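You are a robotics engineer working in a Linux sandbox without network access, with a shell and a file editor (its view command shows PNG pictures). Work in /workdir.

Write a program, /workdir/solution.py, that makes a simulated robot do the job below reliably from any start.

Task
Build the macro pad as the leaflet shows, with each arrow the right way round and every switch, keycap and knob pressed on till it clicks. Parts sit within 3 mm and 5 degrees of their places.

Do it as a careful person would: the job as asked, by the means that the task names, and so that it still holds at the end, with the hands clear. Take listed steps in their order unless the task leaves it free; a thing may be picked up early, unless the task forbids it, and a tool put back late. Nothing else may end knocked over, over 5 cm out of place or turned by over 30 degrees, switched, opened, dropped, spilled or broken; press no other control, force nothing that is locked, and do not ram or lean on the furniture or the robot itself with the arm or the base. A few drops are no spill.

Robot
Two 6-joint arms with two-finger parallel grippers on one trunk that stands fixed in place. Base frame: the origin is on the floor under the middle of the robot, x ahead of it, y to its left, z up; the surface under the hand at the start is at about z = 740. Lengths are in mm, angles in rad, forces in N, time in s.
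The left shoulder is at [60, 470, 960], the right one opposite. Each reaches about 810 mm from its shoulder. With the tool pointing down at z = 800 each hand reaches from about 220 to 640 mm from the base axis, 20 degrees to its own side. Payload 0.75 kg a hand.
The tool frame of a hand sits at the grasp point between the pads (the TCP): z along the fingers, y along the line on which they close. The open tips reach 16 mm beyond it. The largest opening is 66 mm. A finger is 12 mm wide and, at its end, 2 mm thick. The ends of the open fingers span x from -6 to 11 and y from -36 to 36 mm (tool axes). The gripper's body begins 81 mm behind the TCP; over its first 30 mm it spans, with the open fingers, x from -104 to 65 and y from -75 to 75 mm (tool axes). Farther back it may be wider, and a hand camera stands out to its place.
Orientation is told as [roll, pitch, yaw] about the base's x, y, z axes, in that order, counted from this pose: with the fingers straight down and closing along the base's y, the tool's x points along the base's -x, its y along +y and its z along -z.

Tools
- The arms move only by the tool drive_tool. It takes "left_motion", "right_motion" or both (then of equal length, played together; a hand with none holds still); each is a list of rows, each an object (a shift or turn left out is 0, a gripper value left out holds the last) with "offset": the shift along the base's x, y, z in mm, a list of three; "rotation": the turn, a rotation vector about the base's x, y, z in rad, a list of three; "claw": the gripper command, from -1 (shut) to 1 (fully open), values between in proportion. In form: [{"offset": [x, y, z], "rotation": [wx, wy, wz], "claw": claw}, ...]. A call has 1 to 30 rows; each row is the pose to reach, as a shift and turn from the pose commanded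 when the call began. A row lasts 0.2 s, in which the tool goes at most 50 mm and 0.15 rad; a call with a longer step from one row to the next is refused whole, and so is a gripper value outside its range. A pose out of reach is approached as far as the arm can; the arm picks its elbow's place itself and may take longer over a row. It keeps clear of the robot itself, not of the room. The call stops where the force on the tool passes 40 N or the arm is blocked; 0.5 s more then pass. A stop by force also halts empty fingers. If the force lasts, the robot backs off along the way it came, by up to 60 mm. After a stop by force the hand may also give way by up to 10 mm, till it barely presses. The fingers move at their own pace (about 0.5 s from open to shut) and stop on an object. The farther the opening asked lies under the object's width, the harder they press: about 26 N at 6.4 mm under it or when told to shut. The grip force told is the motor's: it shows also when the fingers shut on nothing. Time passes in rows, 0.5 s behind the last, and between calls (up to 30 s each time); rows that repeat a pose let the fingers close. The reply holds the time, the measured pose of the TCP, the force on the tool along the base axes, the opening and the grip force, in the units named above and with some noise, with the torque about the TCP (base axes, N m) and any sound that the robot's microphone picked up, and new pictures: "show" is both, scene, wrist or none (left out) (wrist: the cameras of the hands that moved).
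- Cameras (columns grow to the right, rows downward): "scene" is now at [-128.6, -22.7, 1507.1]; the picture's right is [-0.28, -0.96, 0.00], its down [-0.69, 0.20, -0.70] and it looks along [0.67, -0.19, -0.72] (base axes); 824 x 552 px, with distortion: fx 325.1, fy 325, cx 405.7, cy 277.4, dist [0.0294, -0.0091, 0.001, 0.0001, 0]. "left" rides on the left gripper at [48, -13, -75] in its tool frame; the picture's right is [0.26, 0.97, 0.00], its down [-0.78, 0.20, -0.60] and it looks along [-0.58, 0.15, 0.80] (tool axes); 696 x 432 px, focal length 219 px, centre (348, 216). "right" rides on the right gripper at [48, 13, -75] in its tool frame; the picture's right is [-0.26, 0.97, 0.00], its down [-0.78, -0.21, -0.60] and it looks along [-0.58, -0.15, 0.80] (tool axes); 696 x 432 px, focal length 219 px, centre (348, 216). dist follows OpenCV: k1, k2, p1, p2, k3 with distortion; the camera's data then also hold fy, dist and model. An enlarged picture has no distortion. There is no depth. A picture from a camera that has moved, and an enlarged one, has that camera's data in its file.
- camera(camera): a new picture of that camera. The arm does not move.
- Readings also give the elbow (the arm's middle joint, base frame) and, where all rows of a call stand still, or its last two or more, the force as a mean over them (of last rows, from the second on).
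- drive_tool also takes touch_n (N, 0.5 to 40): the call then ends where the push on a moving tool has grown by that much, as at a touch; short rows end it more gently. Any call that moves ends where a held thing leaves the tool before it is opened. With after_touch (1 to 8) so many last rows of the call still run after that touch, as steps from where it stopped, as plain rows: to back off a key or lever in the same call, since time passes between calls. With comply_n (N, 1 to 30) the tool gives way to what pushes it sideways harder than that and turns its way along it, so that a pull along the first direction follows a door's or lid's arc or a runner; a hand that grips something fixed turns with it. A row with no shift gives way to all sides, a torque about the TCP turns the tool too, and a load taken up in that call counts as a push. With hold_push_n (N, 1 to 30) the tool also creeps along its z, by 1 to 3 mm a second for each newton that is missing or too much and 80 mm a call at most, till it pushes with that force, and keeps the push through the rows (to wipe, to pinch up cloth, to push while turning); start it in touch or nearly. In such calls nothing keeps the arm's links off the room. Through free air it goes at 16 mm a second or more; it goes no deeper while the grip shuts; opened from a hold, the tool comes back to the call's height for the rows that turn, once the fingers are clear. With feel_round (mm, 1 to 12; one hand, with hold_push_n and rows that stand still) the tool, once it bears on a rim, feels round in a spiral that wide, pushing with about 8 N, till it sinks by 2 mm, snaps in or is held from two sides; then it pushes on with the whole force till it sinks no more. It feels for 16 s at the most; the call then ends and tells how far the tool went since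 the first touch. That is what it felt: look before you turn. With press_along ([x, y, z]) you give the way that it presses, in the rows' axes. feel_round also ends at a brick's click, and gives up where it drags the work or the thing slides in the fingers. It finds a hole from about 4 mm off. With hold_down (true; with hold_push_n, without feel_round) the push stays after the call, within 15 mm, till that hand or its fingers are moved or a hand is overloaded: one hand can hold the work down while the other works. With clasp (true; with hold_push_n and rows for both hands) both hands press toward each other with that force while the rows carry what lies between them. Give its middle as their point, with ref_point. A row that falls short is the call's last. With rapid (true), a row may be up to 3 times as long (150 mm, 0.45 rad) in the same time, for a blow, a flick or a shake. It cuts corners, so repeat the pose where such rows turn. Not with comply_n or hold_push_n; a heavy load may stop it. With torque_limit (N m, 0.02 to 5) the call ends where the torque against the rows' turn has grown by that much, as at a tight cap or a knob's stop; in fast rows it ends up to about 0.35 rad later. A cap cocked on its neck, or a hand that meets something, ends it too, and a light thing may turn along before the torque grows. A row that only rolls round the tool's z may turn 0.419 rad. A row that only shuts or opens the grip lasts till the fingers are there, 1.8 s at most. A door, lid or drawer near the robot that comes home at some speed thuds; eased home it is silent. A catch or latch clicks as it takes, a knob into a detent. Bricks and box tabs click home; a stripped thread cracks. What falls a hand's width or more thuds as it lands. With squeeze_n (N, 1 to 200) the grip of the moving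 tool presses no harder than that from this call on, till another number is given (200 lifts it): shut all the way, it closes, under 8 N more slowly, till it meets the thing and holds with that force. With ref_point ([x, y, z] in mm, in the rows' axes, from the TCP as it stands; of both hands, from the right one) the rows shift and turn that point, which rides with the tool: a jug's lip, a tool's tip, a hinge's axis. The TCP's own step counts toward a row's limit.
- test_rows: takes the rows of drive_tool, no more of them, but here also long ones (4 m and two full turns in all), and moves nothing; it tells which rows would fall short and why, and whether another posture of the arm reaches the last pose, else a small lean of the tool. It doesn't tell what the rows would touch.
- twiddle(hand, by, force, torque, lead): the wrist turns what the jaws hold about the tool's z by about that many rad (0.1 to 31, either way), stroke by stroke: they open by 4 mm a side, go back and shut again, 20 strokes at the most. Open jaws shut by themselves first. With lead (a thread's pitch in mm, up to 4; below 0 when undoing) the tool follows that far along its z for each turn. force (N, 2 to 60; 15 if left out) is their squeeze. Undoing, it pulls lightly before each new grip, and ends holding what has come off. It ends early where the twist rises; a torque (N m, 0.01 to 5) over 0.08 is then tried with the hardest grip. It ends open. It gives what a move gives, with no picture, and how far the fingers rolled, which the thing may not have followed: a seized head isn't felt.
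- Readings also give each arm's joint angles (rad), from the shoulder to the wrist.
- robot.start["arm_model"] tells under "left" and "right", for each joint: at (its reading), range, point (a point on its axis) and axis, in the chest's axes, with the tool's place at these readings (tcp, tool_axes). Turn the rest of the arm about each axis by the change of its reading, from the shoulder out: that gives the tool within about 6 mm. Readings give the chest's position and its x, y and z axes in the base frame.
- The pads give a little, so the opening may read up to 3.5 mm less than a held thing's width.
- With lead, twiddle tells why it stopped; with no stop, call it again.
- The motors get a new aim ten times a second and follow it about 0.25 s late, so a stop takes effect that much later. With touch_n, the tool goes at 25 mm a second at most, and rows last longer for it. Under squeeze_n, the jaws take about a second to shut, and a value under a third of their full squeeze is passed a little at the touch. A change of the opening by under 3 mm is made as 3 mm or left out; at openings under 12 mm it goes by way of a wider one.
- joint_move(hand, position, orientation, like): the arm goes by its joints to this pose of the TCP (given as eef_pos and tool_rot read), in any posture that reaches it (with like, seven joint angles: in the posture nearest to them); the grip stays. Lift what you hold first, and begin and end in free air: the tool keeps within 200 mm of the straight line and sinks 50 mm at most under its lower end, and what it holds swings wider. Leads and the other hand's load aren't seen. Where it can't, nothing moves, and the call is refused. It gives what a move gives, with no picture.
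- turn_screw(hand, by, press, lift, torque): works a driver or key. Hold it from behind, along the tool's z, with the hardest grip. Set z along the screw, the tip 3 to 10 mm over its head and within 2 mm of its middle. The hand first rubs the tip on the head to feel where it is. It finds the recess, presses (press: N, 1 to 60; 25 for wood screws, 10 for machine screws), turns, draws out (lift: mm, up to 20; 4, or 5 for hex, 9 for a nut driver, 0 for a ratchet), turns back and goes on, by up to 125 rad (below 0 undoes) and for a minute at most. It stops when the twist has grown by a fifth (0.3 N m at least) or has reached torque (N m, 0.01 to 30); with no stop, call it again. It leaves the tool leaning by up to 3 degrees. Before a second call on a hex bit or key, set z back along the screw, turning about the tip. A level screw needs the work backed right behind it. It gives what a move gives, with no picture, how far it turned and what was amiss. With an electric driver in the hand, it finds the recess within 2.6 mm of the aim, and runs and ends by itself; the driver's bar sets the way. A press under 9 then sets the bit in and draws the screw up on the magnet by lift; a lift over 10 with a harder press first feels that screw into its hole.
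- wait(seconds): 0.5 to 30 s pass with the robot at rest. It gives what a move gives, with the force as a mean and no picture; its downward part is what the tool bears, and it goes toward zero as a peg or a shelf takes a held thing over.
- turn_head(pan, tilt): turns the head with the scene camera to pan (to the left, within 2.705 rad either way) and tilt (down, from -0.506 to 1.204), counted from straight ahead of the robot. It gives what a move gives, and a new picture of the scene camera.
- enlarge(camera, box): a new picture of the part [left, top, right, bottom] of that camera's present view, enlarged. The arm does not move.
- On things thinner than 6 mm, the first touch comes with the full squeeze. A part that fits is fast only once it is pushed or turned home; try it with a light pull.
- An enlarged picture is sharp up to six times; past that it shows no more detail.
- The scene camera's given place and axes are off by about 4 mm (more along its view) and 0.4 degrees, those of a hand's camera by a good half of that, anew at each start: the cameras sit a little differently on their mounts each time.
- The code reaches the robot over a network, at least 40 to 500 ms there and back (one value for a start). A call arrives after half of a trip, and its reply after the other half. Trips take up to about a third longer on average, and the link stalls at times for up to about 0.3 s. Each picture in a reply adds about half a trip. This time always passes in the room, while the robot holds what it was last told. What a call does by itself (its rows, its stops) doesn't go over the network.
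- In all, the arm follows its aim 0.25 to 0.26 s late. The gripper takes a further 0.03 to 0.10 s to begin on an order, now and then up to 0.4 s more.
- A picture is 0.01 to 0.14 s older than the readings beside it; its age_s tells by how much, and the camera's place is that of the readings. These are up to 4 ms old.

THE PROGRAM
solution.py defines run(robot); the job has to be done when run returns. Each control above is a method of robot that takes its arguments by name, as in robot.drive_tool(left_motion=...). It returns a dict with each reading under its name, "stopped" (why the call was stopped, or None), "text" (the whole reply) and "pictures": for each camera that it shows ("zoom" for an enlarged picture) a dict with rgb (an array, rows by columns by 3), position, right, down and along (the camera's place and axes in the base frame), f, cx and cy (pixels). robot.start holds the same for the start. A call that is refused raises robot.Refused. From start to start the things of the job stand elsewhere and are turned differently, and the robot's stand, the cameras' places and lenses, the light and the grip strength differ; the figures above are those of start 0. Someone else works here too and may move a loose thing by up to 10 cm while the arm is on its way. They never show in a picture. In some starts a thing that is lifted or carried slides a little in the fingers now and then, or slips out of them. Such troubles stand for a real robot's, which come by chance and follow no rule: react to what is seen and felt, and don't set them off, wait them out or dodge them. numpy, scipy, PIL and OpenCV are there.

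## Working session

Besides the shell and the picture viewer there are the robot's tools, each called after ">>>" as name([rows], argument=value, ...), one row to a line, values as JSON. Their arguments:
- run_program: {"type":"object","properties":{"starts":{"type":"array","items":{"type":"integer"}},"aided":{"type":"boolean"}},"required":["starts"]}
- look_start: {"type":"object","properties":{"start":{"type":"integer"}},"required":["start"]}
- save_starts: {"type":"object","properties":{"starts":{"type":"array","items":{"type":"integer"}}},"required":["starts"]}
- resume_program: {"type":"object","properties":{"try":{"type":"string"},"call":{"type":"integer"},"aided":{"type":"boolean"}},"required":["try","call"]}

Start 0 reads:
time_s: 0.0
left_eef_pos: [328.6, 129.6, 985.4]
left_tool_rot: [0.012, 0.009, -0.002]
left_contact_force: [-0.2, 0.7, 0.2]
left_moment: [-0.01, -0.01, -0.01]
left_opening: 66.0
left_finger_force: 0.0
left_joint angles: [0.904, 0.281, 0.0, 1.445, 0.0, 1.431, 0.901]
left_elbow: [146.9, 359.8, 1232.1]
right_eef_pos: [348.6, -229.2, 1063.2]
right_tool_rot: [-0.009, 0.012, 0.004]
right_contact_force: [-0.2, -0.2, -1.3]
right_moment: [0.02, -0.02, -0.01]
right_opening: 66.0
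right_finger_force: 0.1
right_joint angles: [0.695, 0.065, 0.0, 1.482, 0.002, 1.611, 0.691]
right_elbow: [121.1, -420.2, 1256.0]
chest position: [-0.1, 0.0, 959.9]
chest axes: [[1.0, 0.0004, 0.0], [-0.0004, 1.0, 0.0], [0.0, 0.0, 1.0]]
head pan, tilt: [-0.281, 0.798]
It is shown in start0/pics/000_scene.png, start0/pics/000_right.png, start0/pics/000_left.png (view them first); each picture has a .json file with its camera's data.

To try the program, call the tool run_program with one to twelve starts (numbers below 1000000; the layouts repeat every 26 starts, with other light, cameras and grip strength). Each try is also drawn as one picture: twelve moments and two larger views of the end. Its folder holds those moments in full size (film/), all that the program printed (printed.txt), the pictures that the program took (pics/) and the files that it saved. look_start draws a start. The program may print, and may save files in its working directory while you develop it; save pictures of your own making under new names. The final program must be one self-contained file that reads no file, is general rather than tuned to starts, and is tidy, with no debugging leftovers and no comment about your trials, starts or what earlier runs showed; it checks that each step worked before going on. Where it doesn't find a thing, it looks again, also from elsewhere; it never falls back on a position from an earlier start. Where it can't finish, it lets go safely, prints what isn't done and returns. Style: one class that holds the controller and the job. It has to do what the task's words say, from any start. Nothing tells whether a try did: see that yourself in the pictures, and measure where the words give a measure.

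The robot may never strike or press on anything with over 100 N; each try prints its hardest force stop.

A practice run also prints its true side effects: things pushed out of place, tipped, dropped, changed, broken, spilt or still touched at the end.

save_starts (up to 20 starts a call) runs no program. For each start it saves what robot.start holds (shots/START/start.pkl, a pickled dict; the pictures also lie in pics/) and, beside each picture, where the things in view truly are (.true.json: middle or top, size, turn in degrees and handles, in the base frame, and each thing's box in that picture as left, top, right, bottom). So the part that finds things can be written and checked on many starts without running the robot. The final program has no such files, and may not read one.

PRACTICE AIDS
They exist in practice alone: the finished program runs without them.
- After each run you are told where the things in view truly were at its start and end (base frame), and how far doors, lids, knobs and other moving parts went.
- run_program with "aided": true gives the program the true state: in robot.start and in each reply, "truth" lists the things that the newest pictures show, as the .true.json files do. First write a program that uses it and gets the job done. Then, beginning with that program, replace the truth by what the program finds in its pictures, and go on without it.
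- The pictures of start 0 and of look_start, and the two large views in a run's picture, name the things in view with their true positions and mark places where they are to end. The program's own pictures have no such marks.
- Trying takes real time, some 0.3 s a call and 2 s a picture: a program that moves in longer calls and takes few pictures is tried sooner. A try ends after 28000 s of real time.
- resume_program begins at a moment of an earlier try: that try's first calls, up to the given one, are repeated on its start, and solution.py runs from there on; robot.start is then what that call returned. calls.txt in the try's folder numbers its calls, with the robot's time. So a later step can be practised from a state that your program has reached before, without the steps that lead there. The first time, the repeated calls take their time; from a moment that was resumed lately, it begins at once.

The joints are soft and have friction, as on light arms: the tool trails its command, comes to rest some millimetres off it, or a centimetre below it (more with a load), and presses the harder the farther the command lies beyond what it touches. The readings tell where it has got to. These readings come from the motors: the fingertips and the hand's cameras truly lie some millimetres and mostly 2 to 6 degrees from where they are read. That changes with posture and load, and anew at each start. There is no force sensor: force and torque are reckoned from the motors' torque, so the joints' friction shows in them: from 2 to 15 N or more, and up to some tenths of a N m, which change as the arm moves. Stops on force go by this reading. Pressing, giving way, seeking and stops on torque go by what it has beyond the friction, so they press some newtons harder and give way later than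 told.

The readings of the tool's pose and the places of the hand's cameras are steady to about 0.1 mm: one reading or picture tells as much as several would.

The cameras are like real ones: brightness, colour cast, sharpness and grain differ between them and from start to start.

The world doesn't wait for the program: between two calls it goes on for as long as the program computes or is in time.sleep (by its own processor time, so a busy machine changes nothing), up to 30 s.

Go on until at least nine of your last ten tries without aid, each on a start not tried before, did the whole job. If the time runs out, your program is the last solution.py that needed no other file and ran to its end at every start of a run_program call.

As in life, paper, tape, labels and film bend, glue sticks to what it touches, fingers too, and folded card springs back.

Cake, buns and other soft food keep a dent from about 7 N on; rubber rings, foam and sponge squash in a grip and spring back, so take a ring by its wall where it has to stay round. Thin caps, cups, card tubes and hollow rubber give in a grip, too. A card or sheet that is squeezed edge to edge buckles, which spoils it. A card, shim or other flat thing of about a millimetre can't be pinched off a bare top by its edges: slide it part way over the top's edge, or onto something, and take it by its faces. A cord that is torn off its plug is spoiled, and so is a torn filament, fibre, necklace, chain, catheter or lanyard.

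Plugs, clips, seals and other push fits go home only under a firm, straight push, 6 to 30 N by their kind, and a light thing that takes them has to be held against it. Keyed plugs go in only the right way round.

```bash
cd /workdir; ls -laR . | head -50; cat start0/pics/*.json; nproc; free -g; python3 -c "import numpy, scipy, cv2, sys; print(sys.version, numpy.__version__, scipy.__version__, cv2.__version__)"
```

```text
.:
total 16
drwxr-xr-x  4 agent agent 4096 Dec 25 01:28 .
drwxr-xr-x 22 root  root  4096 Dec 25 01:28 ..
drwxr-xr-x  2 agent agent 4096 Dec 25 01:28 pics
drwxr-xr-x  3 agent agent 4096 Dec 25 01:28 start0

./pics:
total 8
drwxr-xr-x 2 agent agent 4096 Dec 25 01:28 .
drwxr-xr-x 4 agent agent 4096 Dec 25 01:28 ..

./start0:
total 12
drwxr-xr-x 3 agent agent 4096 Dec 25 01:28 .
drwxr-xr-x 4 agent agent 4096 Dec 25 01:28 ..
drwxr-xr-x 2 agent agent 4096 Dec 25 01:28 pics

./start0/pics:
total 1556
drwxr-xr-x 2 agent agent   4096 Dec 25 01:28 .
drwxr-xr-x 3 agent agent   4096 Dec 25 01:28 ..
-rw-r--r-- 1 agent agent    196 Jan  1  1970 000_left.json
-rw-r--r-- 1 agent agent 412821 Jan  1  1970 000_left.png
-rw-r--r-- 1 agent agent    195 Jan  1  1970 000_right.json
-rw-r--r-- 1 agent agent 399341 Jan  1  1970 000_right.png
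-rw-r--r-- 1 agent agent    275 Jan  1  1970 000_scene.json
-rw-r--r-- 1 agent agent 757623 Jan  1  1970 000_scene.png
{"position": [282.0, 114.9, 1061.7], "right": [-0.2554, 0.9667, 0.0149], "down": [0.7808, 0.1972, 0.5929], "along": [0.5702, 0.1631, -0.8051], "f": 219.1, "cx": 348.0, "cy": 216.0, "age_s": 0.034}{"position": [301.2, -216.6, 1137.9], "right": [0.251, 0.9679, -0.01], "down": [0.7836, -0.1971, 0.5892], "along": [0.5683, -0.1557, -0.808], "f": 219.1, "cx": 348.0, "cy": 216.0, "age_s": 0.028}{"position": [-128.6, -22.7, 1507.1], "right": [-0.2768, -0.9609, 0.0], "down": [-0.6882, 0.1982, -0.6979], "along": [0.6706, -0.1931, -0.7162], "f": 325.1, "cx": 405.7, "cy": 277.4, "fy": 325.0, "dist": [0.0294, -0.0091, 0.001, 0.0001, 0], "model": "radial", "age_s": 0.017}2
               total        used        free      shared  buff/cache   available
Mem:               3           0           3           0           0           3
Swap:              0           0           0
3.13.15 (main, Aug  5 2026, 12:25:43) [GCC 15.3.0] 2.3.5 1.16.1 4.12.0
```

View /workdir/start0/pics/000_scene.png

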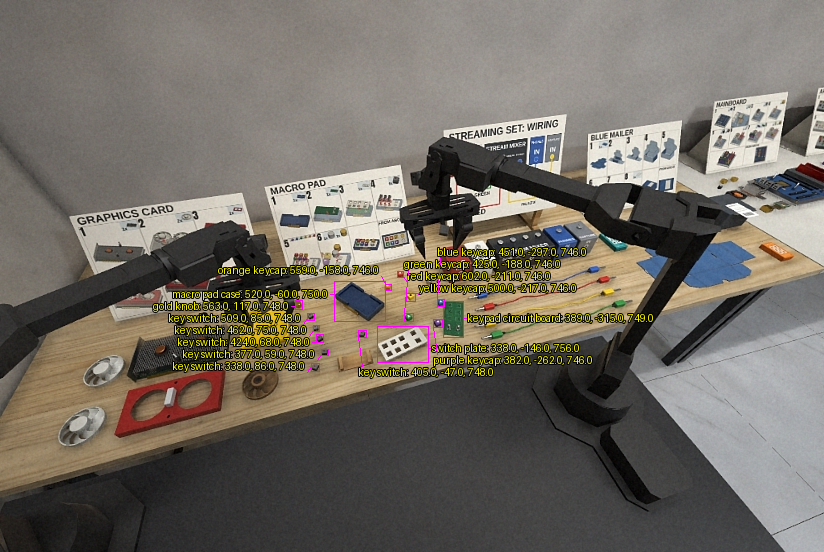

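View /workdir/start0/pics/000_right.png

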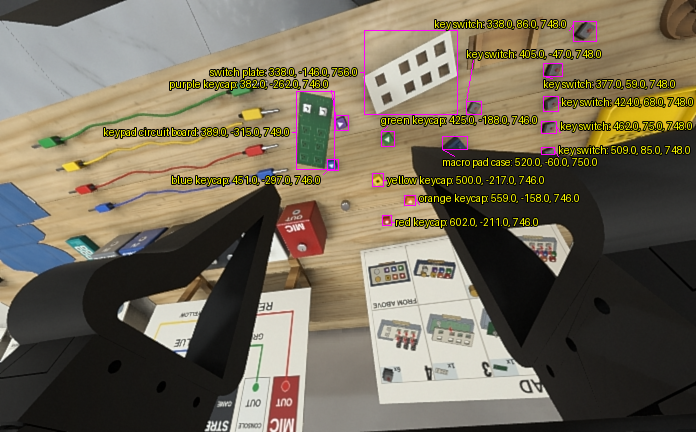

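View /workdir/start0/pics/000_left.png

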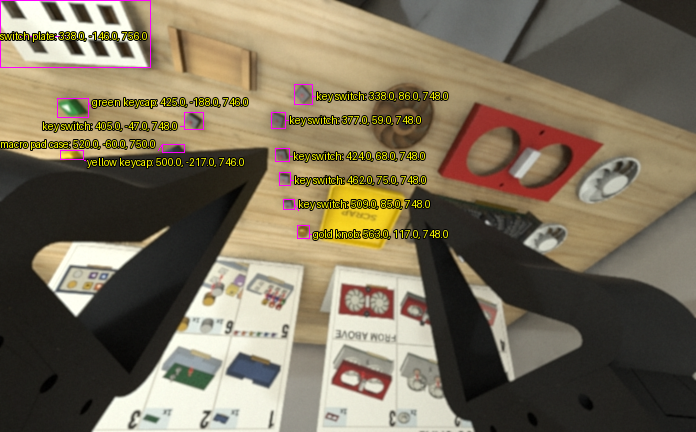

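>>> save_starts(starts=[0,1,2,3,4,5,6,7,8,9,10,11,12])

```text
shots/0: start.pkl, pics/000_scene.true.json, pics/000_right.true.json, pics/000_left.true.json
shots/1: start.pkl, pics/000_scene.true.json, pics/000_right.true.json, pics/000_left.true.json
shots/2: start.pkl, pics/000_scene.true.json, pics/000_right.true.json, pics/000_left.true.json
shots/3: start.pkl, pics/000_scene.true.json, pics/000_right.true.json, pics/000_left.true.json
shots/4: start.pkl, pics/000_scene.true.json, pics/000_right.true.json, pics/000_left.true.json
shots/5: start.pkl, pics/000_scene.true.json, pics/000_right.true.json, pics/000_left.true.json
shots/6: start.pkl, pics/000_scene.true.json, pics/000_right.true.json, pics/000_left.true.json
shots/7: start.pkl, pics/000_scene.true.json, pics/000_right.true.json, pics/000_left.true.json
shots/8: start.pkl, pics/000_scene.true.json, pics/000_right.true.json, pics/000_left.true.json
shots/9: start.pkl, pics/000_scene.true.json, pics/000_right.true.json, pics/000_left.true.json
shots/10: start.pkl, pics/000_scene.true.json, pics/000_right.true.json, pics/000_left.true.json
shots/11: start.pkl, pics/000_scene.true.json, pics/000_right.true.json, pics/000_left.true.json
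shots/12: start.pkl, pics/000_scene.true.json, pics/000_right.true.json, pics/000_left.true.json
```

>>> look_start(start=1)

```text
time_s: 0.0
left_eef_pos: [375.6, 181.3, 1001.9]
left_tool_rot: [0.011, 0.009, -0.001]
left_contact_force: [0.4, -0.3, 0.0]
left_moment: [0.0, 0.01, 0.01]
left_opening: 66.0
left_finger_force: 0.1
left_joint angles: [0.742, 0.253, 0.0, 1.433, -0.002, 1.471, 0.738]
left_elbow: [158.0, 379.9, 1236.1]
right_eef_pos: [316.1, -156.9, 1041.9]
right_tool_rot: [-0.012, 0.01, 0.004]
right_contact_force: [-0.2, -0.2, 0.3]
right_moment: [0.01, 0.01, -0.02]
right_opening: 66.0
right_finger_force: 0.0
right_joint angles: [0.885, 0.164, 0.0, 1.421, 0.0, 1.573, 0.881]
right_elbow: [128.2, -387.0, 1246.1]
chest position: [0.0, -0.0, 960.1]
chest axes: [[1.0, 0.0, 0.0], [0.0, 1.0, 0.0], [0.0, 0.0, 1.0]]
head pan, tilt: [0.099, 0.73]
pictures: runs/002_start1/pics/000_scene.png, runs/002_start1/pics/000_right.png, runs/002_start1/pics/000_left.png
```

```bash
cd /workdir; ls -R shots/0 runs; cat shots/0/pics/000_scene.true.json; echo; python3 -c "
import pickle
d=pickle.load(open('shots/0/start.pkl','rb'))
for k,v in d.items():
    if k=='pictures':
        for c,p in v.items(): print(c,{a:(b if a!='rgb' else b.shape) for a,b in p.items()})
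    else: print(k,repr(v))
"
```

```text
runs:
002_start1

runs/002_start1:
pics

runs/002_start1/pics:
000_left.json
000_left.png
000_right.json
000_right.png
000_scene.json
000_scene.png

shots/0:
pics
start.pkl

shots/0/pics:
000_left.json
000_left.png
000_left.true.json
000_right.json
000_right.png
000_right.true.json
000_scene.json
000_scene.png
000_scene.true.json
{"time_s": 0.0, "things": [{"name": "macro pad case", "centre": [520.0, -60.0, 750.0], "size": [139.0, 76.0, 21.0], "yaw": -145.0, "tilt": 0, "foot_top_z": [740.0, 761.0], "box": [334, 281, 385, 321]}, {"name": "keypad circuit board", "centre": [389.0, -315.0, 749.0], "size": [124.0, 56.0, 19.0], "yaw": 157.0, "tilt": 0, "foot_top_z": [740.0, 759.0], "box": [443, 301, 463, 337]}, {"name": "switch plate", "centre": [338.0, -146.0, 756.0], "size": [124.0, 56.0, 5.0], "yaw": -78.0, "tilt": 0, "foot_top_z": [754.0, 759.0], "box": [377, 326, 428, 362]}, {"name": "key switch", "centre": [338.0, 86.0, 748.0], "size": [16.0, 16.0, 16.0], "yaw": -123.0, "tilt": 0, "foot_top_z": [740.0, 755.0], "box": [311, 363, 319, 371]}, {"name": "red keycap", "centre": [602.0, -211.0, 746.0], "size": [18.0, 18.0, 11.0], "yaw": -87.0, "tilt": 0, "foot_top_z": [740.0, 751.0], "box": [397, 271, 403, 277]}, {"name": "key switch", "centre": [377.0, 59.0, 748.0], "size": [16.0, 16.0, 16.0], "yaw": -100.0, "tilt": 0, "foot_top_z": [740.0, 755.0], "box": [321, 349, 328, 355]}, {"name": "orange keycap", "centre": [559.0, -158.0, 746.0], "size": [18.0, 18.0, 11.0], "yaw": 74.0, "tilt": 0, "foot_top_z": [740.0, 751.0], "box": [385, 284, 391, 290]}, {"name": "key switch", "centre": [462.0, 75.0, 748.0], "size": [16.0, 16.0, 16.0], "yaw": -88.0, "tilt": 0, "foot_top_z": [740.0, 755.0], "box": [313, 325, 319, 331]}, {"name": "yellow keycap",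 "centre": [500.0, -217.0, 746.0], "size": [18.0, 18.0, 11.0], "yaw": 22.0, "tilt": 0, "foot_top_z": [740.0, 751.0], "box": [406, 293, 415, 301]}, {"name": "key switch", "centre": [405.0, -47.0, 748.0], "size": [16.0, 16.0, 16.0], "yaw": -119.0, "tilt": 0, "foot_top_z": [740.0, 755.0], "box": [358, 330, 366, 337]}, {"name": "green keycap", "centre": [425.0, -188.0, 746.0], "size": [18.0, 18.0, 11.0], "yaw": -156.0, "tilt": 0, "foot_top_z": [740.0, 751.0], "box": [404, 313, 413, 321]}, {"name": "key switch", "centre": [509.0, 85.0, 748.0], "size": [16.0, 16.0, 16.0], "yaw": -72.0, "tilt": 0, "foot_top_z": [740.0, 755.0], "box": [307, 313, 314, 320]}, {"name": "blue keycap", "centre": [451.0, -297.0, 746.0], "size": [18.0, 18.0, 11.0], "yaw": 90.0, "tilt": 0, "foot_top_z": [740.0, 751.0], "box": [437, 299, 444, 306]}, {"name": "key switch", "centre": [424.0, 68.0, 748.0], "size": [16.0, 16.0, 16.0], "yaw": -70.0, "tilt": 0, "foot_top_z": [740.0, 755.0], "box": [316, 334, 323, 342]}, {"name": "purple keycap", "centre": [382.0, -262.0, 746.0], "size": [18.0, 18.0, 11.0], "yaw": 100.0, "tilt": 0, "foot_top_z": [740.0, 751.0], "box": [433, 319, 442, 327]}, {"name": "gold knob", "centre": [563.0, 117.0, 748.0], "size": [19.0, 19.0, 16.0], "yaw": 20.0, "tilt": 0, "foot_top_z": [740.0, 756.0], "box": [295, 300, 302, 309]}]}
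stopped None
text 'time_s: 0.0\nleft_eef_pos: [328.6, 129.6, 985.4]\nleft_tool_rot: [0.012, 0.009, -0.002]\nleft_contact_force: [-0.2, 0.7, 0.2]\nleft_moment: [-0.01, -0.01, -0.01]\nleft_opening: 66.0\nleft_finger_force: 0.0\nleft_joint angles: [0.904, 0.281, 0.0, 1.445, 0.0, 1.431, 0.901]\nleft_elbow: [146.9, 359.8, 1232.1]\nright_eef_pos: [348.6, -229.2, 1063.2]\nright_tool_rot: [-0.009, 0.012, 0.004]\nright_contact_force: [-0.2, -0.2, -1.3]\nright_moment: [0.02, -0.02, -0.01]\nright_opening: 66.0\nright_finger_force: 0.1\nright_joint angles: [0.695, 0.065, 0.0, 1.482, 0.002, 1.611, 0.691]\nright_elbow: [121.1, -420.2, 1256.0]\nchest position: [-0.1, 0.0, 959.9]\nchest axes: [[1.0, 0.0004, 0.0], [-0.0004, 1.0, 0.0], [0.0, 0.0, 1.0]]\nhead pan, tilt: [-0.281, 0.798]'
time_s 0.0
left_eef_pos [328.6, 129.6, 985.4]
left_tool_rot [0.012, 0.009, -0.002]
left_contact_force [-0.2, 0.7, 0.2]
left_moment [-0.01, -0.01, -0.01]
left_opening 66.0
left_finger_force 0.0
left_joint angles [0.904, 0.281, 0.0, 1.445, 0.0, 1.431, 0.901]
left_elbow [146.9, 359.8, 1232.1]
right_eef_pos [348.6, -229.2, 1063.2]
right_tool_rot [-0.009, 0.012, 0.004]
right_contact_force [-0.2, -0.2, -1.3]
right_moment [0.02, -0.02, -0.01]
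right_opening 66.0
right_finger_force 0.1
right_joint angles [0.695, 0.065, 0.0, 1.482, 0.002, 1.611, 0.691]
right_elbow [121.1, -420.2, 1256.0]
chest position [-0.1, 0.0, 959.9]
chest axes [[1.0, 0.0004, 0.0], [-0.0004, 1.0, 0.0], [0.0, 0.0, 1.0]]
head pan, tilt [-0.281, 0.798]
scene {'position': array([-128.6,  -22.7, 1507.1]), 'right': array([-0.2768, -0.9609,  0.    ]), 'down': array([-0.6882,  0.1982, -0.6979]), 'along': array([ 0.6706, -0.1931, -0.7162]), 'f': 325.1, 'cx': 405.7, 'cy': 277.4, 'fy': 325.0, 'dist': array([ 0.0294, -0.0091,  0.001 ,  0.0001,  0.    ]), 'model': 'radial', 'age_s': 0.017, 'rgb': (552, 824, 3)}
right {'position': array([ 301.2, -216.6, 1137.9]), 'right': array([ 0.251 ,  0.9679, -0.01  ]), 'down': array([ 0.7836, -0.1971,  0.5892]), 'along': array([ 0.5683, -0.1557, -0.808 ]), 'f': 219.1, 'cx': 348.0, 'cy': 216.0, 'age_s': 0.028, 'rgb': (432, 696, 3)}
left {'position': array([ 282. ,  114.9, 1061.7]), 'right': array([-0.2554,  0.9667,  0.0149]), 'down': array([0.7808, 0.1972, 0.5929]), 'along': array([ 0.5702,  0.1631, -0.8051]), 'f': 219.1, 'cx': 348.0, 'cy': 216.0, 'age_s': 0.034, 'rgb': (432, 696, 3)}
arm_model {'left': {'at': [0.90373, 0.28152, 0.0, 1.44496, -0.00052, 1.431, 0.90042], 'range': [[-3.05433, 3.05433], [-1.81514, 1.22173], [0.0, 0.0], [0.03491, 3.10669], [-3.05433, 3.05433], [-1.8326, 2.19911], [-3.05433, 3.05433]], 'point': [[60.0, 470.0, -48.0], [60.0, 470.0, 0.0], [60.0, 470.0, 0.0], [147.0, 359.6, 271.6], [269.2, 204.4, 240.6], [330.3, 126.7, 225.1], [329.4, 128.1, 120.4]], 'axis': [[0.0, 0.0, -1.0], [0.7856, 0.6187, 0.0], [0.0, 0.0, 0.0], [0.7856, 0.6187, 0.0], [-0.6113, 0.7761, 0.155], [0.7856, 0.6187, 0.0005], [0.0094, -0.0127, 0.9999]], 'slides': [False, False, False, False, False, False, False], 'tcp': [328.5, 129.3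, 25.4], 'tool_axes': [[-1.0, 0.0025, 0.0086], [0.0026, 0.9999, 0.0127], [-0.0086, 0.0127, -0.9999]]}, 'right': {'at': [0.69447, 0.06458, 0.0, 1.48161, 0.00192, 1.61042, 0.69045], 'range': [[-3.05433, 3.05433], [-1.81514, 1.22173], [0.0, 0.0], [0.03491, 3.10669], [-3.05433, 3.05433], [-1.8326, 2.19911], [-3.05433, 3.05433]], 'point': [[60.0, -470.0, -48.1], [60.0, -470.0, 0.0], [60.0, -470.0, 0.0], [120.5, -419.6, 295.5], [274.2, -291.6, 300.4], [351.0, -227.7, 302.9], [349.7, -228.5, 198.2]], 'axis': [[0.0, 0.0, 1.0], [-0.6399, 0.7684, 0.0], [0.0, 0.0, 0.0], [-0.6399, 0.7684, 0.0], [0.7682, 0.6397, 0.0245], [-0.64, 0.7684, 0.0019], [-0.0128, -0.0082, -0.9999]], 'slides': [False, False, False, False, False, False, False], 'tcp': [348.5, -229.3, 103.2], 'tool_axes': [[-0.9999, -0.0032, 0.0121], [-0.0033, 1.0, -0.0082], [-0.012, -0.0082, -0.9999]]}}
```

View /workdir/runs/002_start1/pics/000_scene.png

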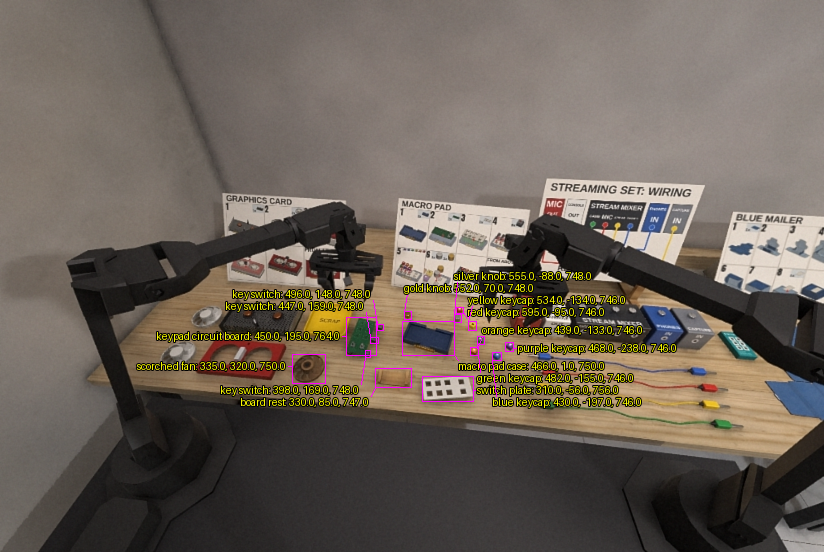

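>>> save_starts(starts=[13,14,15,16,17,18,19,20,21,22,23,24,25])

```text
shots/13: start.pkl, pics/000_scene.true.json, pics/000_right.true.json, pics/000_left.true.json
shots/14: start.pkl, pics/000_scene.true.json, pics/000_right.true.json, pics/000_left.true.json
shots/15: start.pkl, pics/000_scene.true.json, pics/000_right.true.json, pics/000_left.true.json
shots/16: start.pkl, pics/000_scene.true.json, pics/000_right.true.json, pics/000_left.true.json
shots/17: start.pkl, pics/000_scene.true.json, pics/000_right.true.json, pics/000_left.true.json
shots/18: start.pkl, pics/000_scene.true.json, pics/000_right.true.json, pics/000_left.true.json
shots/19: start.pkl, pics/000_scene.true.json, pics/000_right.true.json, pics/000_left.true.json
shots/20: start.pkl, pics/000_scene.true.json, pics/000_right.true.json, pics/000_left.true.json
shots/21: start.pkl, pics/000_scene.true.json, pics/000_right.true.json, pics/000_left.true.json
shots/22: start.pkl, pics/000_scene.true.json, pics/000_right.true.json, pics/000_left.true.json
shots/23: start.pkl, pics/000_scene.true.json, pics/000_right.true.json, pics/000_left.true.json
shots/24: start.pkl, pics/000_scene.true.json, pics/000_right.true.json, pics/000_left.true.json
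shots/25: start.pkl, pics/000_scene.true.json, pics/000_right.true.json, pics/000_left.true.json
```

```bash
cd /workdir; cat > lay.py <<'E'
import json,glob,sys
for s in range(26):
    th={}
    for f in glob.glob(f'shots/{s}/pics/*.true.json'):
        for t in json.load(open(f))['things']:
            th[(t['name'],tuple(t['centre']))]=t
    print('==',s)
    for k in sorted(th):
        t=th[k]
        if s<3 or not('switch' in t['name'] and 'key' in t['name'] or 'keycap' in t['name']):
            print('  ',t['name'],t['centre'],t['size'],t['yaw'],t['tilt'],t['foot_top_z'], {a:b for a,b in t.items() if a not in('name','centre','size','yaw','tilt','foot_top_z','box')} or '')
E
python3 lay.py
cat > solution.py <<'E'
import numpy as np
def run(robot):
    s=robot.start
    n=8
    lm=[{"offset":[-60*(i+1)/n,250*(i+1)/n,0]} for i in range(n)]
    rm=[{"offset":[-60*(i+1)/n,-250*(i+1)/n,0]} for i in range(n)]
    r=robot.drive_tool(left_motion=lm,right_motion=rm)
    print(r['text'])
    r=robot.turn_head(pan=0.0,tilt=0.85)
    p=r['pictures']['scene']
    print({k:v for k,v in p.items() if k!='rgb'})
    def proj(P):
        d=np.array(P)-p['position']
        return p['cx']+p['f']*d@p['right']/(d@p['along']),p['cy']+p['f']*d@p['down']/(d@p['along'])
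    for P,w in (([730,-20,850],85),([460,0,740],100),([500,-150,740],60),([400,-200,740],60),([400,100,740],60),([500,-60,740],30)):
        u,v=proj(P)
        z=robot.enlarge(camera='scene',box=[int(u-w),int(v-w*.67),int(u+w),int(v+w*.67)])
        print(z['text'],{k:(v if k!='rgb' else v.shape) for k,v in z['pictures']['zoom'].items()})
E
```

```text
== 0
   blue keycap [451.0, -297.0, 746.0] [18.0, 18.0, 11.0] 90.0 0 [740.0, 751.0] 
   gold knob [563.0, 117.0, 748.0] [19.0, 19.0, 16.0] 20.0 0 [740.0, 756.0] 
   green keycap [425.0, -188.0, 746.0] [18.0, 18.0, 11.0] -156.0 0 [740.0, 751.0] 
   key switch [338.0, 86.0, 748.0] [16.0, 16.0, 16.0] -123.0 0 [740.0, 755.0] 
   key switch [377.0, 59.0, 748.0] [16.0, 16.0, 16.0] -100.0 0 [740.0, 755.0] 
   key switch [405.0, -47.0, 748.0] [16.0, 16.0, 16.0] -119.0 0 [740.0, 755.0] 
   key switch [424.0, 68.0, 748.0] [16.0, 16.0, 16.0] -70.0 0 [740.0, 755.0] 
   key switch [462.0, 75.0, 748.0] [16.0, 16.0, 16.0] -88.0 0 [740.0, 755.0] 
   key switch [509.0, 85.0, 748.0] [16.0, 16.0, 16.0] -72.0 0 [740.0, 755.0] 
   keypad circuit board [389.0, -315.0, 749.0] [124.0, 56.0, 19.0] 157.0 0 [740.0, 759.0] 
   macro pad case [520.0, -60.0, 750.0] [139.0, 76.0, 21.0] -145.0 0 [740.0, 761.0] 
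   orange keycap [559.0, -158.0, 746.0] [18.0, 18.0, 11.0] 74.0 0 [740.0, 751.0] 
   purple keycap [382.0, -262.0, 746.0] [18.0, 18.0, 11.0] 100.0 0 [740.0, 751.0] 
   red keycap [602.0, -211.0, 746.0] [18.0, 18.0, 11.0] -87.0 0 [740.0, 751.0] 
   switch plate [338.0, -146.0, 756.0] [124.0, 56.0, 5.0] -78.0 0 [754.0, 759.0] 
   yellow keycap [500.0, -217.0, 746.0] [18.0, 18.0, 11.0] 22.0 0 [740.0, 751.0] 
== 1
   blue keycap [430.0, -197.0, 746.0] [18.0, 18.0, 11.0] -130.0 0 [740.0, 751.0] 
   board rest [330.0, 85.0, 747.0] [90.0, 40.0, 14.0] -90.0 0 [740.0, 754.0] 
   gold knob [552.0, 70.0, 748.0] [19.0, 19.0, 16.0] 70.0 0 [740.0, 756.0] 
   green keycap [482.0, -155.0, 746.0] [18.0, 18.0, 11.0] 82.0 0 [740.0, 751.0] 
   key switch [398.0, 169.0, 748.0] [16.0, 16.0, 16.0] -102.0 0 [740.0, 755.0] 
   key switch [447.0, 159.0, 748.0] [16.0, 16.0, 16.0] -102.0 0 [740.0, 755.0] 
   key switch [496.0, 148.0, 748.0] [16.0, 16.0, 16.0] -102.0 0 [740.0, 755.0] 
   keypad circuit board [450.0, 195.0, 764.0] [124.0, 56.0, 19.0] 175.0 5 [752.0, 776.0] 
   macro pad case [466.0, 1.0, 750.0] [139.0, 76.0, 21.0] -103.0 0 [740.0, 761.0] 
   orange keycap [439.0, -133.0, 746.0] [18.0, 18.0, 11.0] 65.0 0 [740.0, 751.0] 
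   purple keycap [468.0, -238.0, 746.0] [18.0, 18.0, 11.0] 141.0 0 [740.0, 751.0] 
   red keycap [595.0, -95.0, 746.0] [18.0, 18.0, 11.0] -78.0 0 [740.0, 751.0] 
   scorched fan [335.0, 320.0, 750.0] [84.0, 84.0, 21.0] -90.0 0 [740.0, 761.0] 
   silver knob [555.0, -88.0, 748.0] [19.0, 19.0, 16.0] -60.0 0 [740.0, 756.0] 
   switch plate [310.0, -56.0, 756.0] [124.0, 56.0, 5.0] -80.0 0 [754.0, 759.0] 
   yellow keycap [534.0, -134.0, 746.0] [18.0, 18.0, 11.0] -127.0 0 [740.0, 751.0] 
== 2
   blue keycap [571.0, -101.0, 746.0] [18.0, 18.0, 11.0] -7.0 0 [740.0, 751.0] 
   gold knob [586.0, 200.0, 748.0] [19.0, 19.0, 16.0] -165.0 0 [740.0, 756.0] 
   green keycap [479.0, -155.0, 746.0] [18.0, 18.0, 11.0] 178.0 0 [740.0, 751.0] 
   key switch [403.0, 147.0, 748.0] [16.0, 16.0, 16.0] -104.0 0 [740.0, 755.0] 
   key switch [407.0, 239.0, 748.0] [16.0, 16.0, 16.0] -100.0 0 [740.0, 755.0] 
   key switch [458.0, 187.0, 748.0] [16.0, 16.0, 16.0] -83.0 0 [740.0, 755.0] 
   key switch [471.0, 220.0, 748.0] [16.0, 16.0, 16.0] -97.0 0 [740.0, 755.0] 
   key switch [533.0, 229.0, 748.0] [16.0, 16.0, 16.0] -100.0 0 [740.0, 755.0] 
   key switch [572.0, 242.0, 748.0] [16.0, 16.0, 16.0] -61.0 0 [740.0, 755.0] 
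   keypad circuit board [349.0, 139.0, 760.0] [124.0, 56.0, 19.0] 133.0 9 [740.0, 781.0] 
   macro pad case [535.0, 80.0, 750.0] [139.0, 76.0, 21.0] -145.0 0 [740.0, 761.0] 
   orange keycap [396.0, 18.0, 746.0] [18.0, 18.0, 11.0] -6.0 0 [740.0, 751.0] 
   purple keycap [466.0, -53.0, 746.0] [18.0, 18.0, 11.0] -58.0 0 [740.0, 751.0] 
   red keycap [568.0, -48.0, 746.0] [18.0, 18.0, 11.0] -71.0 0 [740.0, 751.0] 
   switch plate [299.0, -68.0, 756.0] [124.0, 56.0, 5.0] -94.0 0 [754.0, 759.0] 
   yellow keycap [423.0, -195.0, 746.0] [18.0, 18.0, 11.0] 60.0 0 [740.0, 751.0] 
== 3
   board rest [330.0, -15.0, 747.0] [90.0, 40.0, 14.0] -90.0 0 [740.0, 754.0] 
   gold knob [558.0, 107.0, 748.0] [19.0, 19.0, 16.0] 108.0 0 [740.0, 756.0] 
   keypad circuit board [492.0, 64.0, 765.0] [124.0, 56.0, 19.0] 92.0 0 [755.0, 774.0] 
   macro pad case [451.0, -55.0, 750.0] [139.0, 76.0, 21.0] 2.0 0 [740.0, 761.0] 
   silver knob [474.0, -191.0, 748.0] [19.0, 19.0, 16.0] -56.0 0 [740.0, 756.0] 
   switch plate [327.0, -243.0, 756.0] [124.0, 56.0, 5.0] -101.0 0 [754.0, 759.0] 
== 4
   gold knob [562.0, 152.0, 748.0] [19.0, 19.0, 16.0] -19.0 0 [740.0, 756.0] 
   keypad circuit board [322.0, 157.0, 760.0] [124.0, 56.0, 19.0] 77.0 16 [740.0, 780.0] 
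   macro pad case [519.0, 32.0, 750.0] [139.0, 76.0, 21.0] -119.0 0 [740.0, 761.0] 
   switch plate [302.0, -92.0, 756.0] [124.0, 56.0, 5.0] -101.0 0 [754.0, 759.0] 
== 5
   gold knob [590.0, 212.0, 748.0] [19.0, 19.0, 16.0] -32.0 0 [740.0, 756.0] 
   keypad circuit board [336.0, 143.0, 757.0] [124.0, 56.0, 19.0] -111.0 17 [740.0, 774.0] 
   macro pad case [550.0, 64.0, 750.0] [139.0, 76.0, 21.0] -84.0 0 [740.0, 761.0] 
   switch plate [304.0, -51.0, 756.0] [124.0, 56.0, 5.0] -85.0 0 [754.0, 759.0] 
== 6
   gold knob [474.0, 306.0, 748.0] [19.0, 19.0, 16.0] 146.0 0 [740.0, 756.0] 
   keypad circuit board [333.0, 302.0, 761.0] [124.0, 56.0, 19.0] -162.0 11 [740.0, 782.0] 
   macro pad case [474.0, 110.0, 750.0] [139.0, 76.0, 21.0] 139.0 0 [740.0, 761.0] 
   silver knob [655.0, -104.0, 748.0] [19.0, 19.0, 16.0] -54.0 0 [740.0, 756.0] 
   switch plate [337.0, -58.0, 756.0] [124.0, 56.0, 5.0] -90.0 0 [754.0, 759.0] 
== 7
   gold knob [567.0, 296.0, 748.0] [19.0, 19.0, 16.0] -112.0 0 [740.0, 756.0] 
   keypad circuit board [338.0, 306.0, 749.0] [124.0, 56.0, 19.0] 147.0 0 [740.0, 759.0] 
   macro pad case [470.0, 109.0, 750.0] [139.0, 76.0, 21.0] 170.0 0 [740.0, 761.0] 
   switch plate [328.0, 60.0, 756.0] [124.0, 56.0, 5.0] -87.0 0 [754.0, 759.0] 
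== 8
   gold knob [600.0, 147.0, 748.0] [19.0, 19.0, 16.0] 149.0 0 [740.0, 756.0] 
   keypad circuit board [336.0, 199.0, 760.0] [124.0, 56.0, 19.0] 179.0 24 [740.0, 780.0] 
   macro pad case [509.0, 13.0, 750.0] [139.0, 76.0, 21.0] -56.0 0 [740.0, 761.0] 
   switch plate [318.0, -128.0, 756.0] [124.0, 56.0, 5.0] -112.0 0 [754.0, 759.0] 
== 9
   gold knob [586.0, 107.0, 748.0] [19.0, 19.0, 16.0] 170.0 0 [740.0, 756.0] 
   keypad circuit board [366.0, 130.0, 762.0] [124.0, 56.0, 19.0] -26.0 11 [740.0, 784.0] 
   macro pad case [521.0, -11.0, 750.0] [139.0, 76.0, 21.0] 76.0 0 [740.0, 761.0] 
   silver knob [626.0, -147.0, 748.0] [19.0, 19.0, 16.0] -97.0 0 [740.0, 756.0] 
   switch plate [330.0, -85.0, 756.0] [124.0, 56.0, 5.0] -90.0 0 [754.0, 759.0] 
== 10
   gold knob [593.0, 190.0, 748.0] [19.0, 19.0, 16.0] 55.0 0 [740.0, 756.0] 
   keypad circuit board [586.0, 59.0, 749.0] [124.0, 56.0, 19.0] -104.0 0 [740.0, 759.0] 
   macro pad case [460.0, 56.0, 750.0] [139.0, 76.0, 21.0] -85.0 0 [740.0, 761.0] 
   switch plate [297.0, -69.0, 756.0] [124.0, 56.0, 5.0] -96.0 0 [754.0, 759.0] 
== 11
   gold knob [625.0, 136.0, 748.0] [19.0, 19.0, 16.0] 77.0 0 [740.0, 756.0] 
   keypad circuit board [350.0, 201.0, 764.0] [124.0, 56.0, 19.0] 8.0 5 [752.0, 776.0] 
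   macro pad case [507.0, 66.0, 750.0] [139.0, 76.0, 21.0] 62.0 0 [740.0, 761.0] 
   silver knob [569.0, -120.0, 748.0] [19.0, 19.0, 16.0] -111.0 0 [740.0, 756.0] 
   switch plate [333.0, -49.0, 756.0] [124.0, 56.0, 5.0] -73.0 0 [754.0, 759.0] 
== 12
   gold knob [624.0, 241.0, 748.0] [19.0, 19.0, 16.0] -22.0 0 [740.0, 756.0] 
   keypad circuit board [414.0, 39.0, 749.0] [124.0, 56.0, 19.0] 91.0 0 [740.0, 759.0] 
   macro pad case [535.0, 1.0, 750.0] [139.0, 76.0, 21.0] -170.0 0 [740.0, 761.0] 
   switch plate [306.0, -40.0, 756.0] [124.0, 56.0, 5.0] -93.0 0 [754.0, 759.0] 
== 13
   gold knob [602.0, 100.0, 748.0] [19.0, 19.0, 16.0] 115.0 0 [740.0, 756.0] 
   keypad circuit board [381.0, 76.0, 759.0] [124.0, 56.0, 19.0] 177.0 9 [740.0, 778.0] 
   macro pad case [551.0, -79.0, 750.0] [139.0, 76.0, 21.0] 107.0 0 [740.0, 761.0] 
   silver knob [604.0, -263.0, 748.0] [19.0, 19.0, 16.0] -90.0 0 [740.0, 756.0] 
   switch plate [318.0, -137.0, 756.0] [124.0, 56.0, 5.0] -89.0 0 [754.0, 759.0] 
== 14
   gold knob [589.0, 126.0, 748.0] [19.0, 19.0, 16.0] -29.0 0 [740.0, 756.0] 
   keypad circuit board [578.0, -54.0, 749.0] [124.0, 56.0, 19.0] 119.0 0 [740.0, 759.0] 
   macro pad case [461.0, -18.0, 750.0] [139.0, 76.0, 21.0] -84.0 0 [740.0, 761.0] 
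   switch plate [309.0, -46.0, 756.0] [124.0, 56.0, 5.0] -107.0 0 [754.0, 759.0] 
== 15
   gold knob [586.0, 198.0, 748.0] [19.0, 19.0, 16.0] 64.0 0 [740.0, 756.0] 
   keypad circuit board [294.0, 167.0, 757.0] [124.0, 56.0, 19.0] 95.0 7 [740.0, 774.0] 
   macro pad case [443.0, 32.0, 750.0] [139.0, 76.0, 21.0] 89.0 0 [740.0, 761.0] 
   switch plate [312.0, -114.0, 756.0] [124.0, 56.0, 5.0] -103.0 0 [754.0, 759.0] 
== 16
   gold knob [611.0, 125.0, 748.0] [19.0, 19.0, 16.0] 4.0 0 [740.0, 756.0] 
   keypad circuit board [565.0, 82.0, 749.0] [124.0, 56.0, 19.0] -177.0 0 [740.0, 759.0] 
   macro pad case [528.0, -6.0, 750.0] [139.0, 76.0, 21.0] 4.0 0 [740.0, 761.0] 
   switch plate [315.0, -53.0, 756.0] [124.0, 56.0, 5.0] -113.0 0 [754.0, 759.0] 
== 17
   gold knob [655.0, 255.0, 748.0] [19.0, 19.0, 16.0] -94.0 0 [740.0, 756.0] 
   keypad circuit board [351.0, 180.0, 759.0] [124.0, 56.0, 19.0] -134.0 11 [743.0, 775.0] 
   macro pad case [541.0, 188.0, 750.0] [139.0, 76.0, 21.0] 178.0 0 [740.0, 761.0] 
   switch plate [354.0, 34.0, 756.0] [124.0, 56.0, 5.0] -92.0 0 [754.0, 759.0] 
== 18
   gold knob [592.0, 197.0, 748.0] [19.0, 19.0, 16.0] 142.0 0 [740.0, 756.0] 
   keypad circuit board [478.0, -96.0, 755.0] [124.0, 56.0, 19.0] -41.0 5 [740.0, 770.0] 
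   macro pad case [536.0, 97.0, 750.0] [139.0, 76.0, 21.0] 12.0 0 [740.0, 761.0] 
   switch plate [314.0, -26.0, 756.0] [124.0, 56.0, 5.0] -101.0 0 [754.0, 759.0] 
== 19
   board rest [330.0, 85.0, 747.0] [90.0, 40.0, 14.0] -90.0 0 [740.0, 754.0] 
   gold knob [571.0, 148.0, 748.0] [19.0, 19.0, 16.0] -2.0 0 [740.0, 756.0] 
   keypad circuit board [445.0, 152.0, 765.0] [124.0, 56.0, 19.0] -106.0 14 [740.0, 790.0] 
   macro pad case [479.0, -26.0, 750.0] [139.0, 76.0, 21.0] 166.0 0 [740.0, 761.0] 
   plate rest [309.0, -83.0, 747.0] [90.0, 40.0, 14.0] -93.0 0 [740.0, 754.0] 
   silver knob [537.0, -190.0, 748.0] [19.0, 19.0, 16.0] 37.0 0 [740.0, 756.0] 
   switch plate [309.0, -83.0, 756.0] [124.0, 56.0, 5.0] -93.0 0 [754.0, 759.0] 
== 20
   gold knob [563.0, 200.0, 748.0] [19.0, 19.0, 16.0] 137.0 0 [740.0, 756.0] 
   keypad circuit board [485.0, -91.0, 756.0] [124.0, 56.0, 19.0] 22.0 6 [740.0, 773.0] 
   macro pad case [460.0, 88.0, 750.0] [139.0, 76.0, 21.0] -21.0 0 [740.0, 761.0] 
   silver knob [587.0, -88.0, 748.0] [19.0, 19.0, 16.0] -99.0 0 [740.0, 756.0] 
   switch plate [304.0, 36.0, 756.0] [124.0, 56.0, 5.0] -95.0 0 [754.0, 759.0] 
== 21
   board rest [330.0, -15.0, 747.0] [90.0, 40.0, 14.0] -90.0 0 [740.0, 754.0] 
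   gold knob [603.0, 169.0, 748.0] [19.0, 19.0, 16.0] -160.0 0 [740.0, 756.0] 
   keypad circuit board [410.0, 54.0, 765.0] [124.0, 56.0, 19.0] -93.0 0 [755.0, 774.0] 
   macro pad case [525.0, -119.0, 750.0] [139.0, 76.0, 21.0] -147.0 0 [740.0, 761.0] 
   silver knob [587.0, -304.0, 748.0] [19.0, 19.0, 16.0] -44.0 0 [740.0, 756.0] 
   switch plate [336.0, -205.0, 756.0] [124.0, 56.0, 5.0] -105.0 0 [754.0, 759.0] 
== 22
   gold knob [626.0, 209.0, 748.0] [19.0, 19.0, 16.0] -52.0 0 [740.0, 756.0] 
   keypad circuit board [414.0, -40.0, 749.0] [124.0, 56.0, 19.0] -86.0 0 [740.0, 759.0] 
   macro pad case [549.0, 18.0, 750.0] [139.0, 76.0, 21.0] 84.0 0 [740.0, 761.0] 
   switch plate [315.0, -111.0, 756.0] [124.0, 56.0, 5.0] -89.0 0 [754.0, 759.0] 
== 23
   gold knob [635.0, 110.0, 748.0] [19.0, 19.0, 16.0] 78.0 0 [740.0, 756.0] 
   keypad circuit board [447.0, -155.0, 749.0] [124.0, 56.0, 19.0] 117.0 0 [740.0, 759.0] 
   macro pad case [491.0, 7.0, 750.0] [139.0, 76.0, 21.0] 156.0 0 [740.0, 761.0] 
   switch plate [316.0, -57.0, 756.0] [124.0, 56.0, 5.0] -94.0 0 [754.0, 759.0] 
== 24
   gold knob [648.0, 271.0, 748.0] [19.0, 19.0, 16.0] 37.0 0 [740.0, 756.0] 
   keypad circuit board [333.0, 143.0, 764.0] [124.0, 56.0, 19.0] -13.0 16 [740.0, 788.0] 
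   macro pad case [528.0, 72.0, 750.0] [139.0, 76.0, 21.0] -121.0 0 [740.0, 761.0] 
   switch plate [305.0, -68.0, 756.0] [124.0, 56.0, 5.0] -79.0 0 [754.0, 759.0] 
== 25
   gold knob [639.0, 197.0, 748.0] [19.0, 19.0, 16.0] -64.0 0 [740.0, 756.0] 
   keypad circuit board [352.0, 258.0, 759.0] [124.0, 56.0, 19.0] -74.0 9 [740.0, 779.0] 
   macro pad case [460.0, 67.0, 750.0] [139.0, 76.0, 21.0] -80.0 0 [740.0, 761.0] 
   silver knob [592.0, 62.0, 748.0] [19.0, 19.0, 16.0] -51.0 0 [740.0, 756.0] 
   switch plate [324.0, 17.0, 756.0] [124.0, 56.0, 5.0] -89.0 0 [754.0, 759.0] 
```

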